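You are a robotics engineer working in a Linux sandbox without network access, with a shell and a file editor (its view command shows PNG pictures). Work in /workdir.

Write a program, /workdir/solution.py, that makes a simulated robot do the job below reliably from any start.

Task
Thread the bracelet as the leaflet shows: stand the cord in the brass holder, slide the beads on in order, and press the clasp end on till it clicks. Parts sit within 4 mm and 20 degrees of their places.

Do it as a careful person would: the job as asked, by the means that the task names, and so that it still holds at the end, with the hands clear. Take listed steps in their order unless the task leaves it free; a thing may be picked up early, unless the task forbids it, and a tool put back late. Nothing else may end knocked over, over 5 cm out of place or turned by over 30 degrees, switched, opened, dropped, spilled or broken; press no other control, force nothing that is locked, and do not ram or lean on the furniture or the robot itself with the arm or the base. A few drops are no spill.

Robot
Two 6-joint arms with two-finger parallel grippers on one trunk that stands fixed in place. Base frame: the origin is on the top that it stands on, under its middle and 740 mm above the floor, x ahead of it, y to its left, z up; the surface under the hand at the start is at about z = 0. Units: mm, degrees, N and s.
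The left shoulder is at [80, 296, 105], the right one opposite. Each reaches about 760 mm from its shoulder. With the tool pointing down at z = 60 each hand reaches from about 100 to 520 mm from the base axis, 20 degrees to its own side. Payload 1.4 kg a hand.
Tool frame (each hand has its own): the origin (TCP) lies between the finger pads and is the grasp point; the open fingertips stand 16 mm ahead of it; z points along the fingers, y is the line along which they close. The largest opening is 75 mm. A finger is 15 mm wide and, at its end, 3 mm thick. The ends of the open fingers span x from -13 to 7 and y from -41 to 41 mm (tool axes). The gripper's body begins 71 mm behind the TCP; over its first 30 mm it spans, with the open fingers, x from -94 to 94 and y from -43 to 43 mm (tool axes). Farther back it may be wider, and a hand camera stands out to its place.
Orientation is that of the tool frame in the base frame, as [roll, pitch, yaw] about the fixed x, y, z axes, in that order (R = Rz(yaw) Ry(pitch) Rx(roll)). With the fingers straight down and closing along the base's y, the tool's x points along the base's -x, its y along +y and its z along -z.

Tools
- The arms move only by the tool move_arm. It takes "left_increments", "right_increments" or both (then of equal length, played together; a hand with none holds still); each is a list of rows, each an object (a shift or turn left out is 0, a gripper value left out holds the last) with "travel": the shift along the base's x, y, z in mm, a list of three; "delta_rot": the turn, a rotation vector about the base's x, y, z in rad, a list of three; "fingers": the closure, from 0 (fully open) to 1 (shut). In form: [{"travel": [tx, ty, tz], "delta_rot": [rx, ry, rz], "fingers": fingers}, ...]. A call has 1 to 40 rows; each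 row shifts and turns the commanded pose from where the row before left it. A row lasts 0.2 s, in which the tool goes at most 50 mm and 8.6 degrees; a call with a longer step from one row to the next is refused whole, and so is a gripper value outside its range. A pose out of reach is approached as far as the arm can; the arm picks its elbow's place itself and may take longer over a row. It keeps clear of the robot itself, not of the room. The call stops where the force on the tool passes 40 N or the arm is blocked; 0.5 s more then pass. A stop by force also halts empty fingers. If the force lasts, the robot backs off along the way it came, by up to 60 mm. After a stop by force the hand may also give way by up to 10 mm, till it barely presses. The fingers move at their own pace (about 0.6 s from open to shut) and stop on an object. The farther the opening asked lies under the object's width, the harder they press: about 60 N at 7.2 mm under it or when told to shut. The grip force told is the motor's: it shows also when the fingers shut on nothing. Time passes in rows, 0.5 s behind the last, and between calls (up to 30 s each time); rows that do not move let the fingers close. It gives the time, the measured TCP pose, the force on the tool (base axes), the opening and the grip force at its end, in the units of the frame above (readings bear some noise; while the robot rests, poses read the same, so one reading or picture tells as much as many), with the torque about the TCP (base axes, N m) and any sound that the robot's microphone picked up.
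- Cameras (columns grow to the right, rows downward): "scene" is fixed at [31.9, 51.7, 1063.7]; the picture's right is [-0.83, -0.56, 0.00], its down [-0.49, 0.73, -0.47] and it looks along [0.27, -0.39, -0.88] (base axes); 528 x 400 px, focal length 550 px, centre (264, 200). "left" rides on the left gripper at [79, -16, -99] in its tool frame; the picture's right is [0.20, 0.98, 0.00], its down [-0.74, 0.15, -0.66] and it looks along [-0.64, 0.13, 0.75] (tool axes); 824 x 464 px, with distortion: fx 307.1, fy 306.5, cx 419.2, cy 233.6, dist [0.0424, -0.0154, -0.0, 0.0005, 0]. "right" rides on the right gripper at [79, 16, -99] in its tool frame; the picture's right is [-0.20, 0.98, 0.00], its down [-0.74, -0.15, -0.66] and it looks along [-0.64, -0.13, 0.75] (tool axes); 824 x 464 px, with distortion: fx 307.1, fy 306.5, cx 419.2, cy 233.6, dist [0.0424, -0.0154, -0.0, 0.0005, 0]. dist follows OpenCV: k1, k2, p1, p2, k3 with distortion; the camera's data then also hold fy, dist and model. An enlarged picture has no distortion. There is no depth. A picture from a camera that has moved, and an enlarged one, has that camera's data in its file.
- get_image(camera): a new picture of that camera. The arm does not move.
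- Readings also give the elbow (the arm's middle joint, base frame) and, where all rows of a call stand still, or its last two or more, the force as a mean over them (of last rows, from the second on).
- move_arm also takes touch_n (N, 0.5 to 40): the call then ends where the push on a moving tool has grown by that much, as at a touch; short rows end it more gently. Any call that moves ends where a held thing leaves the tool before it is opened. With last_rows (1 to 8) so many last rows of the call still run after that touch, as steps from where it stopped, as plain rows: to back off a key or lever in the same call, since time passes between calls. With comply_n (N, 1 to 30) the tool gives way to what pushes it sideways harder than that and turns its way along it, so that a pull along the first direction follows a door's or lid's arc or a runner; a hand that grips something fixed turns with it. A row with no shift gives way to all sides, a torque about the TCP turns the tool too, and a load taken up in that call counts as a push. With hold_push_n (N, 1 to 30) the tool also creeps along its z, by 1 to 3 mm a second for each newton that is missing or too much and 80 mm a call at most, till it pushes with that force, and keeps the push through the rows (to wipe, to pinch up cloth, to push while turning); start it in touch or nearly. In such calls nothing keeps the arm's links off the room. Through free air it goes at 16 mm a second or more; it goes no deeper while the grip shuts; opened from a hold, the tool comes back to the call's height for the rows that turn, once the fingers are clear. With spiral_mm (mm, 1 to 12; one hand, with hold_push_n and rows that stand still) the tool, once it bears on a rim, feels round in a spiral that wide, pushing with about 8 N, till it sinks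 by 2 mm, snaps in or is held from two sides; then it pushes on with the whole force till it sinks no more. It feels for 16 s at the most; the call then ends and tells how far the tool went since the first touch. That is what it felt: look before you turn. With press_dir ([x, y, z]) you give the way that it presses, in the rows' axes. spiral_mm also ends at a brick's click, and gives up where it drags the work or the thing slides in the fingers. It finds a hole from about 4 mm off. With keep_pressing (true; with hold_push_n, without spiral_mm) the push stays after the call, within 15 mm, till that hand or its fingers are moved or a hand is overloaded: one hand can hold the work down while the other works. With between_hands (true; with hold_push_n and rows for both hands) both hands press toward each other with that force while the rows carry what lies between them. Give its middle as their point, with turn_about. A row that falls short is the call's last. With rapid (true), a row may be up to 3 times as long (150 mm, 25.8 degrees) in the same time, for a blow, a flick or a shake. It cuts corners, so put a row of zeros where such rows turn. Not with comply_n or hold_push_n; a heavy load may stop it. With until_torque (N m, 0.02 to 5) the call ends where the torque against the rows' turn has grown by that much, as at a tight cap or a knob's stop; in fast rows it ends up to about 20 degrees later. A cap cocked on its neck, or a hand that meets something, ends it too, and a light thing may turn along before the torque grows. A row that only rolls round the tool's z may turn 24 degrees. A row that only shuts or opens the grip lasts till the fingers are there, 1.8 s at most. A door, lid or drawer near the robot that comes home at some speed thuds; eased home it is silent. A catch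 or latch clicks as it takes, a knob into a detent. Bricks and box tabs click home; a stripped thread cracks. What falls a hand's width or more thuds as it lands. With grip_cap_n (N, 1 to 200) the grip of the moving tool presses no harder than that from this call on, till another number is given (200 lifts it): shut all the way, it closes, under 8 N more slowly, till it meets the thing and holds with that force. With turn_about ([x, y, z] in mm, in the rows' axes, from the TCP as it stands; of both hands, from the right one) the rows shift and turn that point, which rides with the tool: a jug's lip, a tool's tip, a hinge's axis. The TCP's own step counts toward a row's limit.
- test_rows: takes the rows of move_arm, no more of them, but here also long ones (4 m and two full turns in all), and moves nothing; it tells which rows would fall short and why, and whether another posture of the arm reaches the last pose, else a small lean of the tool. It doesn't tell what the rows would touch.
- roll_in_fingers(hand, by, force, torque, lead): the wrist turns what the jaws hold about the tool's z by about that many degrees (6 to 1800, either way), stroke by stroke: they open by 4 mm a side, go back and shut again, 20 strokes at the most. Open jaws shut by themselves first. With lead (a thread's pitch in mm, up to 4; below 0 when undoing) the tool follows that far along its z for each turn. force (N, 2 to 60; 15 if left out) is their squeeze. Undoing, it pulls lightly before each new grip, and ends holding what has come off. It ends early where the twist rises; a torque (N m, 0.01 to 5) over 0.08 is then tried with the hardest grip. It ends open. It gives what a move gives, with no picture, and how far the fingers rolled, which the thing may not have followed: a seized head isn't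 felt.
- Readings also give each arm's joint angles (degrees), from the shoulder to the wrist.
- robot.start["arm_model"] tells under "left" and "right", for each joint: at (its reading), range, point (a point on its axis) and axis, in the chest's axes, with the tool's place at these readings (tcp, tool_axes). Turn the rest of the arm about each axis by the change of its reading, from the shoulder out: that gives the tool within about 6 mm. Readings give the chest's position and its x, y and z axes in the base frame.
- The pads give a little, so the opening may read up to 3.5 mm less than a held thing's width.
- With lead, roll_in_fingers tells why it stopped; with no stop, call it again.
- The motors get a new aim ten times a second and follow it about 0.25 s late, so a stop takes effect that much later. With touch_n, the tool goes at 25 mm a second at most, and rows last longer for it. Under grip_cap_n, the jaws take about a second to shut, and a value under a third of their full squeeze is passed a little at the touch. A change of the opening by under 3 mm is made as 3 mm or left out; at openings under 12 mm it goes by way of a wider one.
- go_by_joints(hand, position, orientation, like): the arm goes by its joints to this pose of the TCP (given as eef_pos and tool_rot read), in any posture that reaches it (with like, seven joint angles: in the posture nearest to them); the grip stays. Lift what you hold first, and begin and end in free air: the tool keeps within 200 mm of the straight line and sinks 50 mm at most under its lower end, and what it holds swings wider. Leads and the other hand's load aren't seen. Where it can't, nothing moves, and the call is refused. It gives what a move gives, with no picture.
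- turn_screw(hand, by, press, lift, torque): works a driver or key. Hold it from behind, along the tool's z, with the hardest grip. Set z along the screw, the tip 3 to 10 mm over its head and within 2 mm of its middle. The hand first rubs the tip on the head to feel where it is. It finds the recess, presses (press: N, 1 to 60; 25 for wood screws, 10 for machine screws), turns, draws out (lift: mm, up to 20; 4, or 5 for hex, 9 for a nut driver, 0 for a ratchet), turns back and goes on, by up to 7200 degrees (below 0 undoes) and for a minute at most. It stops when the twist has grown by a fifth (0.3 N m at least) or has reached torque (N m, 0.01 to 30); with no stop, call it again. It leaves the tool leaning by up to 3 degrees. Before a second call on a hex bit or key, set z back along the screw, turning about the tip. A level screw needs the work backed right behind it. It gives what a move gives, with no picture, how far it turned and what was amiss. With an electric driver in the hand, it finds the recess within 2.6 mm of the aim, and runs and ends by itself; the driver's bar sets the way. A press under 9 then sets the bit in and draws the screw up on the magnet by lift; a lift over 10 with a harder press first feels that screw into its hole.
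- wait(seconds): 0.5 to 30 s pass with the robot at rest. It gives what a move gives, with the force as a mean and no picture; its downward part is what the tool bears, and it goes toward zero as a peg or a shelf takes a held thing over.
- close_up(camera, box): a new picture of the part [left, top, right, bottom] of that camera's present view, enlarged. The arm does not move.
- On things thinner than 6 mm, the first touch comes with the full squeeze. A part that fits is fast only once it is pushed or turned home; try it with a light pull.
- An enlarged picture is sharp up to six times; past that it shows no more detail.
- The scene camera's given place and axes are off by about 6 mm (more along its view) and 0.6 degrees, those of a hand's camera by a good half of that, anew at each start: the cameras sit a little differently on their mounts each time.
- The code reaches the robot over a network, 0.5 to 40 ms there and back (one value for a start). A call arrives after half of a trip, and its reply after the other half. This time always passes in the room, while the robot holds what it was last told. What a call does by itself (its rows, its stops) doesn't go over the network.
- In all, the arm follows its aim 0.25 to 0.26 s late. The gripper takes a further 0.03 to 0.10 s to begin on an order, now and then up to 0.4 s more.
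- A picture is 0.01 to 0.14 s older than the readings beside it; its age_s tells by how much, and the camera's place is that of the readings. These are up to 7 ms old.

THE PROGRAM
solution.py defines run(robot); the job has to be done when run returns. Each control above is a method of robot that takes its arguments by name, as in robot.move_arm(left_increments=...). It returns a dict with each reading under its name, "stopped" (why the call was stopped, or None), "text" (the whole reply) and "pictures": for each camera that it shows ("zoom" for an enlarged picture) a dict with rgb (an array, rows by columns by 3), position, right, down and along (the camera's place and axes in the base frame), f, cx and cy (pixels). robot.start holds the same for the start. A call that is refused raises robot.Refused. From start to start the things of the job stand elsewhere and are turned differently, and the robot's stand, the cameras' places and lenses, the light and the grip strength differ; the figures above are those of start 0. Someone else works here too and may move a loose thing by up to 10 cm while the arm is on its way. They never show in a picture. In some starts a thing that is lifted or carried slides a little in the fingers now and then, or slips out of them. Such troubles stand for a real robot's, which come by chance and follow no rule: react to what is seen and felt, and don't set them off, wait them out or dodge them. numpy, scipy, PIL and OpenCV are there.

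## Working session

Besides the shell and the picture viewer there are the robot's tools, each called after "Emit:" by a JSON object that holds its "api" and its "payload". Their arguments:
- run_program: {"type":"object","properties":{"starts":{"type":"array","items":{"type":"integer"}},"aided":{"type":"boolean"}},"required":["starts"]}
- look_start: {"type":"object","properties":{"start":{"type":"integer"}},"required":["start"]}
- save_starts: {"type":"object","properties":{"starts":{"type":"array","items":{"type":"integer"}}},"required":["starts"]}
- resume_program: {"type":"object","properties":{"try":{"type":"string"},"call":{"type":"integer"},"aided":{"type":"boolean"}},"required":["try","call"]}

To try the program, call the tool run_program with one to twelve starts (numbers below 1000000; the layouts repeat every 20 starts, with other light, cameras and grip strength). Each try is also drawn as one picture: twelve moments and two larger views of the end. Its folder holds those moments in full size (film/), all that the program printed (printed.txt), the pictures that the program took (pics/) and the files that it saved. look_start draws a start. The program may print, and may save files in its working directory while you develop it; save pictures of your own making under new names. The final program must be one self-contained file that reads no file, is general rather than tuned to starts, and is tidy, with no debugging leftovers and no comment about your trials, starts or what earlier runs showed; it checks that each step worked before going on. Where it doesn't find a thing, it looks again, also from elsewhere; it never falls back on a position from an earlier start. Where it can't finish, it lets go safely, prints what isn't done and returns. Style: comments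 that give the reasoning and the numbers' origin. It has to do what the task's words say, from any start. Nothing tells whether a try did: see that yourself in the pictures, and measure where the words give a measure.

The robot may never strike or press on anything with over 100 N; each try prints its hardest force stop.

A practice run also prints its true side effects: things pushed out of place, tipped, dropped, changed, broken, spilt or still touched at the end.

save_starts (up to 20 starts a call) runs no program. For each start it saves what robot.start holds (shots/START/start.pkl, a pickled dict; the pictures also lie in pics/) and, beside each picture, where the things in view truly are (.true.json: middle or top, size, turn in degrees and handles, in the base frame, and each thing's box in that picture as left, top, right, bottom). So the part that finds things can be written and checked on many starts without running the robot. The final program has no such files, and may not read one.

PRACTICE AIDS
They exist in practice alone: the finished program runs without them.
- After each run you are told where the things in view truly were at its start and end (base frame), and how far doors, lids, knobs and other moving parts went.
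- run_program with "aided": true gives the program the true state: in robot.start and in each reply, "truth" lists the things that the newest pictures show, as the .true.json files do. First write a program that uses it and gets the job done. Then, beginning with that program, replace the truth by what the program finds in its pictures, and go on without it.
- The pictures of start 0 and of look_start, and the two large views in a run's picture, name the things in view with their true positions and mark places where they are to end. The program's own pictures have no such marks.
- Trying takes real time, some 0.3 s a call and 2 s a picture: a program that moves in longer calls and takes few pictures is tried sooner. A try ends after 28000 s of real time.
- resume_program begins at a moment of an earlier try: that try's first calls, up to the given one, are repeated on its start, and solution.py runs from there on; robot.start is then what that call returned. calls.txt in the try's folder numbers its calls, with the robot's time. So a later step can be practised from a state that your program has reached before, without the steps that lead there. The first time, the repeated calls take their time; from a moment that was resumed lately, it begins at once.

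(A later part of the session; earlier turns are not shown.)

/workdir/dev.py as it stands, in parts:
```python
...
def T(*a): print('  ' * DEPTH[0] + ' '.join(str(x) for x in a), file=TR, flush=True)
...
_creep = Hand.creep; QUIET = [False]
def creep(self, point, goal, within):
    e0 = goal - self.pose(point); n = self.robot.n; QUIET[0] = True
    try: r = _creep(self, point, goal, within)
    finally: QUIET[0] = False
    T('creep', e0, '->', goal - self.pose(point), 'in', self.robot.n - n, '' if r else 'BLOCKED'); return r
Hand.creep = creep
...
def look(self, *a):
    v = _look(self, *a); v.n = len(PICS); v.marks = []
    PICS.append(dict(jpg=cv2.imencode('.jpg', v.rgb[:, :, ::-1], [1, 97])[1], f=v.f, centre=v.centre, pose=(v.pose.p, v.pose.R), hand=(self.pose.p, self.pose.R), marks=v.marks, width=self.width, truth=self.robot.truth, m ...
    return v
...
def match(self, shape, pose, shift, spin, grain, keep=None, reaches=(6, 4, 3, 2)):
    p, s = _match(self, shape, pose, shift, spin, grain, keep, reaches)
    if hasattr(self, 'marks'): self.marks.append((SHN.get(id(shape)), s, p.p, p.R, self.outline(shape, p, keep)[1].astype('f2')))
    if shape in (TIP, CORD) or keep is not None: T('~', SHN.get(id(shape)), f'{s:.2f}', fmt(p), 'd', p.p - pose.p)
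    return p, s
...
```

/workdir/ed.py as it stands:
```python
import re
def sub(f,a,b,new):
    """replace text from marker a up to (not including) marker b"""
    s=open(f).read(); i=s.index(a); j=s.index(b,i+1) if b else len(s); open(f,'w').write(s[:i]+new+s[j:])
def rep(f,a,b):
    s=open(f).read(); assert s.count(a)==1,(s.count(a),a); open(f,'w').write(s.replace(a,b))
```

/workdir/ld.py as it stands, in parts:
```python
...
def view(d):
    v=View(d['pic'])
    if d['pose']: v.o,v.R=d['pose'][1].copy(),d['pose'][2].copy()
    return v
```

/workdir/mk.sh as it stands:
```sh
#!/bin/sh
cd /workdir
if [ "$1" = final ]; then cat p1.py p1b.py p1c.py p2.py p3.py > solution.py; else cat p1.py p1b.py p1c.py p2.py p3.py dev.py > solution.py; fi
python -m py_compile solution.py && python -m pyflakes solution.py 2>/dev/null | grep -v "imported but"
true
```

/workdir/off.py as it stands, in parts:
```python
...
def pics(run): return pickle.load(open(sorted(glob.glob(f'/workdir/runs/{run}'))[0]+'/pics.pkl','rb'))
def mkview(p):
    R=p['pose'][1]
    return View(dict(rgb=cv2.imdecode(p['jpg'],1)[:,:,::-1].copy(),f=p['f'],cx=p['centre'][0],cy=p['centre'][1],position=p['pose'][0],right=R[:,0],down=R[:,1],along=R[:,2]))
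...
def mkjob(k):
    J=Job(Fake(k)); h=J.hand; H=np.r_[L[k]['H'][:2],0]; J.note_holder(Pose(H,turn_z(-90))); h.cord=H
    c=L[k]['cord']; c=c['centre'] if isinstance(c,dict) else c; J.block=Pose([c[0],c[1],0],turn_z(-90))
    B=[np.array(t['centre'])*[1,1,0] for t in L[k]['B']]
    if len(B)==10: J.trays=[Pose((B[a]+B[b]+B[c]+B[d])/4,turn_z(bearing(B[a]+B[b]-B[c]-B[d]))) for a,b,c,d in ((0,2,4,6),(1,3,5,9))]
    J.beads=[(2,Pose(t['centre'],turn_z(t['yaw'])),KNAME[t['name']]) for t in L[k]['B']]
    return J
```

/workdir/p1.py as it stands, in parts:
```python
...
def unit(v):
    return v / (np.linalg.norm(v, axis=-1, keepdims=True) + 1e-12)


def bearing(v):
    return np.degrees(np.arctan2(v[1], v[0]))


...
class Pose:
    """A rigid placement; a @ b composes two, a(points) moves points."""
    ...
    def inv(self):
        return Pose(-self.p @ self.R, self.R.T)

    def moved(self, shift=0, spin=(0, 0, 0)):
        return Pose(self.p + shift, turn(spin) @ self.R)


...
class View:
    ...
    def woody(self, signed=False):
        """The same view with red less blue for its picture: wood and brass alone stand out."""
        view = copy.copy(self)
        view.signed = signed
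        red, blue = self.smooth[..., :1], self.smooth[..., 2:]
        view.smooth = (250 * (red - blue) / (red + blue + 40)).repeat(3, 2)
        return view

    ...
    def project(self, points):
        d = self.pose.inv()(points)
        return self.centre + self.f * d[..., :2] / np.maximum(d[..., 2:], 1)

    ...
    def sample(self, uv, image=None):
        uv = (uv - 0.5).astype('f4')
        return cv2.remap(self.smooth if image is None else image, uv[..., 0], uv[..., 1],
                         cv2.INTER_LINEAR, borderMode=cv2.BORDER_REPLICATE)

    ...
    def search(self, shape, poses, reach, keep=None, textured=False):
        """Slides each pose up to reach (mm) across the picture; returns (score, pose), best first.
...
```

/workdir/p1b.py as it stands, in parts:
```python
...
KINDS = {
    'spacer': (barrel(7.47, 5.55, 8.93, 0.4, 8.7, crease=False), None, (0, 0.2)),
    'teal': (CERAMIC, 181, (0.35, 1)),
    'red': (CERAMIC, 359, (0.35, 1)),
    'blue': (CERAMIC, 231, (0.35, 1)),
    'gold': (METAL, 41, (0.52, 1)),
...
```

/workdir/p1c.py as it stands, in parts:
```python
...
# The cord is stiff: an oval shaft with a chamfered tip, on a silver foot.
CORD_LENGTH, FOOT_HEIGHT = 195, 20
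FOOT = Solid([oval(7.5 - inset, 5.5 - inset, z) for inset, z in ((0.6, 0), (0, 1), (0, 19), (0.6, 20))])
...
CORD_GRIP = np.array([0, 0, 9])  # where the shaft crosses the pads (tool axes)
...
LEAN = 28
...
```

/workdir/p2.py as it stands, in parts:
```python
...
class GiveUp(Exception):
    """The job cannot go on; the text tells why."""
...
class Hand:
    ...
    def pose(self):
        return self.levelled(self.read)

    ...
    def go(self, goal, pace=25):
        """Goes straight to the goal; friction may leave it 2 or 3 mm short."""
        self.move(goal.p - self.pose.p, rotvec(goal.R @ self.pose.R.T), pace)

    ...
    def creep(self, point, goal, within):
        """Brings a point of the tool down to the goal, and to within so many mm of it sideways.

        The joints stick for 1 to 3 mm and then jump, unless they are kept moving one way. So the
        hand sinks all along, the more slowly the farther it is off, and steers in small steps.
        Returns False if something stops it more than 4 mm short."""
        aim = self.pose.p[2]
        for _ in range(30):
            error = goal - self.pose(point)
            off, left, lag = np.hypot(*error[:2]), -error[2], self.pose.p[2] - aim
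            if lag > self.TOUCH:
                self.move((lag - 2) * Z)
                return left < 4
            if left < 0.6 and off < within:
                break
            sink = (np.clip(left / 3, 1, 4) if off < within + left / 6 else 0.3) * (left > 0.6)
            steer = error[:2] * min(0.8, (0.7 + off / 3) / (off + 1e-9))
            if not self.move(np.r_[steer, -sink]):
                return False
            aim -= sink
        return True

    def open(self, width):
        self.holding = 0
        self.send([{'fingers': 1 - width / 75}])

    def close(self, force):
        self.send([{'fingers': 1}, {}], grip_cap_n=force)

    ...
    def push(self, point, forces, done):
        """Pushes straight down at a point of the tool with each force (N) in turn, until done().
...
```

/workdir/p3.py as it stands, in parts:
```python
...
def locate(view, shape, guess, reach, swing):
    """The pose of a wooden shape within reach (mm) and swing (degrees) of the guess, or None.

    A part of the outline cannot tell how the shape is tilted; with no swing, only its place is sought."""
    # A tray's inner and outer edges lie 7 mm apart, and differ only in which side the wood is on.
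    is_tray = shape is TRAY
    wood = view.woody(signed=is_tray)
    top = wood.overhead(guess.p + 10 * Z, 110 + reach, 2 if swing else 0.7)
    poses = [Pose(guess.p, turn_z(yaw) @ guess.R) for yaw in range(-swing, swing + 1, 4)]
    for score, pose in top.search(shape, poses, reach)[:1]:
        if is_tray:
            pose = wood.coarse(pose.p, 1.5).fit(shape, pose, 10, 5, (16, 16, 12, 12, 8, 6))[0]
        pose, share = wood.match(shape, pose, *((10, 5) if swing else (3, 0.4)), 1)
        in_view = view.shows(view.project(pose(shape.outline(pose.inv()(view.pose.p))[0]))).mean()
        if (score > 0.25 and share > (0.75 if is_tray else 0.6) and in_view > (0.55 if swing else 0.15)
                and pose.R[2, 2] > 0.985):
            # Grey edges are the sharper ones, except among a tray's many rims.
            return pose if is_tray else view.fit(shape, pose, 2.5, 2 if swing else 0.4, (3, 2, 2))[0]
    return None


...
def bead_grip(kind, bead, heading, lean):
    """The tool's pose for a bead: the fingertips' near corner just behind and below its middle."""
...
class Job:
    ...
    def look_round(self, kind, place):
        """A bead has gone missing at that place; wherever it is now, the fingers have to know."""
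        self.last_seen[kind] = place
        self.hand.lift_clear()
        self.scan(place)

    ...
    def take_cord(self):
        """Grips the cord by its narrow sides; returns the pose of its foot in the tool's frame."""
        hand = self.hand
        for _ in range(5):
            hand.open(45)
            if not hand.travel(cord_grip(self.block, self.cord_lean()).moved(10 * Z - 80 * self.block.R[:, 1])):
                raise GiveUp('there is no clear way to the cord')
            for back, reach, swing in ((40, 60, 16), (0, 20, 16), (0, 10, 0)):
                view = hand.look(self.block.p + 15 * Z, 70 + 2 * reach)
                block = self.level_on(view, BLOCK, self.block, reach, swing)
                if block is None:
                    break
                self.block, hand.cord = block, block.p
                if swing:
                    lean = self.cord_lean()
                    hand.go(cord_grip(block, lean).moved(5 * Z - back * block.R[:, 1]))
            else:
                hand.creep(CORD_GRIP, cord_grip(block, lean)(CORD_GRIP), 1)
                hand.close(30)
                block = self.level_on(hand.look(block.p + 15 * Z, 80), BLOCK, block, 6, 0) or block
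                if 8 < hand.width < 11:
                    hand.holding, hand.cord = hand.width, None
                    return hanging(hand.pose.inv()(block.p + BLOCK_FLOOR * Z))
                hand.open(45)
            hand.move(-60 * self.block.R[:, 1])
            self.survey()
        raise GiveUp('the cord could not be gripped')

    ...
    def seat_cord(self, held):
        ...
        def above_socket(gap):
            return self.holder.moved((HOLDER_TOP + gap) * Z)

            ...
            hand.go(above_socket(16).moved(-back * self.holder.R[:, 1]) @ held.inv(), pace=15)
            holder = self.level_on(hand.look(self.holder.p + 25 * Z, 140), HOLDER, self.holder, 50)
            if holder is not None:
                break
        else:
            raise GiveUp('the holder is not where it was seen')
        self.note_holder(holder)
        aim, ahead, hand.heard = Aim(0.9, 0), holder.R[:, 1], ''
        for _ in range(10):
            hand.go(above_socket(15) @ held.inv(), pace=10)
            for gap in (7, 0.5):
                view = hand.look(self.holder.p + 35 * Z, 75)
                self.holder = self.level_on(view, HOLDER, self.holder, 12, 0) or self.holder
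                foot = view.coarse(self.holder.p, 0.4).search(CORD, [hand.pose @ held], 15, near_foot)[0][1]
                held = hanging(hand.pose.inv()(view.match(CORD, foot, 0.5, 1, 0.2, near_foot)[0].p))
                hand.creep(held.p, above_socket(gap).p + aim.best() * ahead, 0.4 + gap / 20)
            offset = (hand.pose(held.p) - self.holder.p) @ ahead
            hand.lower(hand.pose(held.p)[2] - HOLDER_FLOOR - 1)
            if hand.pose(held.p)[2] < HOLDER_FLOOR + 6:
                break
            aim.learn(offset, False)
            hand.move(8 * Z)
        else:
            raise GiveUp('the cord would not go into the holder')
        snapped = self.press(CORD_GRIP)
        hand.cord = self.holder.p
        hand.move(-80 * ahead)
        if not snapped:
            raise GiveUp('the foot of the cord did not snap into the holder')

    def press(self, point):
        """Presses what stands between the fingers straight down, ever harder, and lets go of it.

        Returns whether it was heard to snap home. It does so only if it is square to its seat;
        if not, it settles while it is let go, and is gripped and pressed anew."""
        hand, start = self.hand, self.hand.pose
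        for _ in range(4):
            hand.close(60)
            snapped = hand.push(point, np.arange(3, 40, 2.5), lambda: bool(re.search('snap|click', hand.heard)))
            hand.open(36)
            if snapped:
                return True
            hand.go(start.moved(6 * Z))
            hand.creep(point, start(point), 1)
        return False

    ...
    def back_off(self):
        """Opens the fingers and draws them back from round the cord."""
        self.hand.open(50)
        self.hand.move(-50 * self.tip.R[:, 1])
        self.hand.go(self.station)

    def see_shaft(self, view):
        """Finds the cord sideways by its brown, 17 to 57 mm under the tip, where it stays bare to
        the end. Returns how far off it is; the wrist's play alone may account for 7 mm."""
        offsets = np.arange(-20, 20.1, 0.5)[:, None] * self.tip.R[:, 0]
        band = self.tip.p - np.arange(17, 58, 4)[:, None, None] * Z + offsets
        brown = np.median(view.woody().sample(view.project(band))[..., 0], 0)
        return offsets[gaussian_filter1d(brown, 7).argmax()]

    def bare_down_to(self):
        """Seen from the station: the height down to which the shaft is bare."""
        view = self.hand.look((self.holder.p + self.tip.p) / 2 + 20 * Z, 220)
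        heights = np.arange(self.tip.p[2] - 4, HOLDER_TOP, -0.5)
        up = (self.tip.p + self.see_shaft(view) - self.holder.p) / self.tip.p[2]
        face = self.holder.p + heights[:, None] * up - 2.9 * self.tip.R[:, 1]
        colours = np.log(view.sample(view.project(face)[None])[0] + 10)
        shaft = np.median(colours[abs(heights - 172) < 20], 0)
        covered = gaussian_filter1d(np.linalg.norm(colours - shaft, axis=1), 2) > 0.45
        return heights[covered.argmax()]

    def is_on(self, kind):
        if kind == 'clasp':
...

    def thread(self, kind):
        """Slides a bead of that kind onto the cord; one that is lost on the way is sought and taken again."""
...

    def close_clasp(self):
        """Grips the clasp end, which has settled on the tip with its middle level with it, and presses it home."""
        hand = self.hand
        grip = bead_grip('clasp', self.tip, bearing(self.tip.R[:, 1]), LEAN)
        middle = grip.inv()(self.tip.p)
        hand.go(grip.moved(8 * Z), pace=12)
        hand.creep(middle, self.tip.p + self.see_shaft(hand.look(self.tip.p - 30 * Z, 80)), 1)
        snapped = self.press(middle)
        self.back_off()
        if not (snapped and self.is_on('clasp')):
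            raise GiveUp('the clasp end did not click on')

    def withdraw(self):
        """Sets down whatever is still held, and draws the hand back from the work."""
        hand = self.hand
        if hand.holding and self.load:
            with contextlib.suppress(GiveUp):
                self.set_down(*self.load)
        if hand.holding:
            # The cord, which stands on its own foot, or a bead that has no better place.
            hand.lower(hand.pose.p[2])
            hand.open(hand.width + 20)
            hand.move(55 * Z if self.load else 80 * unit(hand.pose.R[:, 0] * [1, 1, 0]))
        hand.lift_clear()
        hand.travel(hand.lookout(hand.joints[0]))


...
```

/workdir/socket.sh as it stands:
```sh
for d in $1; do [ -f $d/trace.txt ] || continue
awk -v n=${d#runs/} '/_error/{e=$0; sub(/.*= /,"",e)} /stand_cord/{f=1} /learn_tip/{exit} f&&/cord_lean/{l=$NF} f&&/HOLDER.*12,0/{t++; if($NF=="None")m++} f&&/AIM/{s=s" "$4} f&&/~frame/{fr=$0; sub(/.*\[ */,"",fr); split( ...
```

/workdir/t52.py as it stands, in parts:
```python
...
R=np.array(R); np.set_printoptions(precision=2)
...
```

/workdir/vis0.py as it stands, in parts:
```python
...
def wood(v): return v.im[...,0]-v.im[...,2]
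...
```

```bash
cd /workdir; cp p2.py my/p2_v6.py; python - <<'E'
from ed import rep
rep('p3.py',"pose, share = wood.match(shape, pose, *((10, 5) if swing else (3, 0.4)), 1)","pose, share = wood.match(shape, pose, *((10, 5) if swing else (3, 0.05)), 1)")
rep('p3.py',"""        if (score > 0.25 and share > (0.75 if is_tray else 0.6) and in_view > (0.55 if swing else 0.15)
                and pose.R[2, 2] > 0.985):""","""        if (score > min(0.25, 0.45 * in_view) and share > (0.75 if is_tray else 0.6)
                and in_view > (0.55 if swing else 0.15) and pose.R[2, 2] > 0.985):""")
rep('p3.py',"2.5, 2 if swing else 0.4, (3, 2, 2))[0]","2.5, 2 if swing else 0.05, (3, 2, 2))[0]")
s=open('p3.py').read()
a=s.index('    def see_shaft'); b=s.index('    def bare_down_to')
s=s[:a]+'''    def see_shaft(self, view):
        """Finds the cord sideways, 17 to 57 mm under the tip, where it stays bare to the end.
        Returns how far off it is; the wrist's play alone may account for 7 mm."""
        offsets = np.arange(-25, 25.1, 0.5)[:, None] * self.tip.R[:, 0]
        band = view.project(self.tip.p - np.arange(17, 58, 4)[:, None, None] * Z + offsets)
        brown = gaussian_filter1d(np.median(view.woody().sample(band)[..., 0], 0), 7) / 250
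        # The leaflet behind it has a brown panel too, but no two upright edges 10 mm (20 steps) apart.
        slope = np.linalg.norm(gaussian_filter1d(np.log(view.sample(band) + 10), 1.5, axis=1, order=1), axis=2)
        edge = np.median(slope / (slope + 0.03), 0)
        return offsets[10 + np.argmax(brown[10:-10] + 0.5 * np.minimum(edge[:-20], edge[20:]))]

'''+s[b:]
a=s.index('    def close_clasp'); b=s.index('    def withdraw')
s=s[:a]+'''    def close_clasp(self):
        """Grips the clasp end, which has settled on the tip with its middle level with it, and presses it home."""
        hand = self.hand
        for _ in range(3):
            grip = bead_grip('clasp', self.tip, bearing(self.tip.R[:, 1]), LEAN)
            middle = grip.inv()(self.tip.p)
            hand.go(grip.moved(8 * Z), pace=12)
            centred = hand.creep(middle, self.tip.p + self.see_shaft(hand.look(self.tip.p - 30 * Z, 80)), 1)
            snapped = centred and self.press(middle, 2 * KINDS['clasp'][0].half[0])
            self.back_off()
            if not self.is_on('clasp'):
                self.loose.append('clasp')
                self.missed.add('clasp')
                self.look_round('clasp', self.tip.p)
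                self.thread('clasp')
            elif snapped:
                return
        raise GiveUp('the clasp end did not click on')

'''+s[b:]
open('p3.py','w').write(s)
rep('p3.py','''    def press(self, point):
        """Presses what stands between the fingers straight down, ever harder, and lets go of it.
''','''    def press(self, point, width):
        """Presses what stands between the fingers, width mm wide, straight down, ever harder, and lets go.
''')
rep('p3.py','''            hand.close(60)
            snapped = hand.push(point, np.arange(3, 40, 2.5), lambda: bool(re.search('snap|click', hand.heard)))
            hand.open(36)
            if snapped:
                return True
''','''            hand.close(60)
            gripped = width - 3.5 < hand.width < width + 1
            snapped = gripped and hand.push(point, np.arange(3, 40, 2.5), lambda: re.search('snap|click', hand.heard))
            hand.open(36)
            if snapped or not gripped:
                return bool(snapped)
''')
rep('p3.py',"snapped = self.press(CORD_GRIP)","snapped = self.press(CORD_GRIP, CORD_WIDTH)")
rep('p3.py',"if 8 < hand.width < 11:","if CORD_WIDTH - 2 < hand.width < CORD_WIDTH + 1:")
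rep('p1c.py',"CORD_LENGTH, FOOT_HEIGHT = 195, 20","CORD_LENGTH, CORD_WIDTH, FOOT_HEIGHT = 195, 10, 20")
rep('p3.py',"        for _ in range(10):\n            hand.go(above_socket(15)","        for _ in range(14):\n            hand.go(above_socket(15)")
rep('p2.py','''        Returns False if something stops it more than 4 mm short."""
        aim = self.pose.p[2]
        for _ in range(30):
            error = goal - self.pose(point)
            off, left, lag = np.hypot(*error[:2]), -error[2], self.pose.p[2] - aim
            if lag > self.TOUCH:
                self.move((lag - 2) * Z)
                return left < 4
''','''        Returns False if something stops it more than 4 mm short."""
        aim = self.pose.p
        for _ in range(30):
            error, lag = goal - self.pose(point), self.pose.p - aim
            off, left = np.hypot(*error[:2]), -error[2]
            if lag[2] > self.TOUCH or np.hypot(*lag[:2]) > self.TOUCH + 2:
                self.move(lag - 2 * unit(lag))
                return max(left, off) < 4
''')
rep('p2.py','''            if not self.move(np.r_[steer, -sink]):
                return False
            aim -= sink
''','''            if not self.move(np.r_[steer, -sink]):
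                return False
            aim = aim + np.r_[steer, -sink]
''')
rep('dev.py',"""    e0 = goal - self.pose(point); n = self.robot.n; QUIET[0] = True
    try: r = _creep(self, point, goal, within)
    finally: QUIET[0] = False
    T('creep', e0, '->', goal - self.pose(point), 'in', self.robot.n - n, '' if r else 'BLOCKED'); return r""","""    e0 = goal - self.pose(point); n = self.robot.n; QUIET[0] = True; aim = [self.pose.p]; lags = [0]; mv = self.move
    def move(shift):
        r = mv(shift); aim[0] = aim[0] + shift; lags.append(np.hypot(*(self.pose.p - aim[0])[:2])); return r
    self.move = move
    try: r = _creep(self, point, goal, within)
    finally: QUIET[0] = False; del self.move
    T('creep', e0, '->', goal - self.pose(point), 'in', self.robot.n - n, f'lag {max(lags):.1f}', '' if r else 'BLOCKED'); return r""")
E
awk 'length>118' p2.py p3.py; grep -h -A1 "^ *press(" runs/03[45]*/trace.txt | grep -o "w [0-9.]*" | sort | uniq -c | tr '\n' ';'
cat > t59.py <<'E'
from off import *
J=mkjob(5)
for run,i,j in (('035_start85',108,107),('032_start67',89,88),('034_start87',87,86),('032_start65',110,109),('035_start85',95,95)):
    P=pics(run); J.tip=Pose(*P[j]['tip']); print(run,i,J.see_shaft(mkview(P[i])))
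E
python t59.py
```

```text
     10 w 13.9;      8 w 14.0;      3 w 14.1;      1 w 14.2;      1 w 8.5;      2 w 8.6;      4 w 8.7;      1 w 8.8;      1 w 8.9;     12 w 9.0;      3 w 9.1;035_start85 108 [-0. -0.  0.]
032_start67 89 [ 0. -0.  0.]
034_start87 87 [ 0. -0.  0.]
032_start65 110 [-0. -1.  0.]
035_start85 95 [-0.3 -5.5  0. ]
```

```bash
cd /workdir; ./mk.sh; python -c "import ast;ast.parse(open('solution.py').read())"
```

```text
(no output)
```

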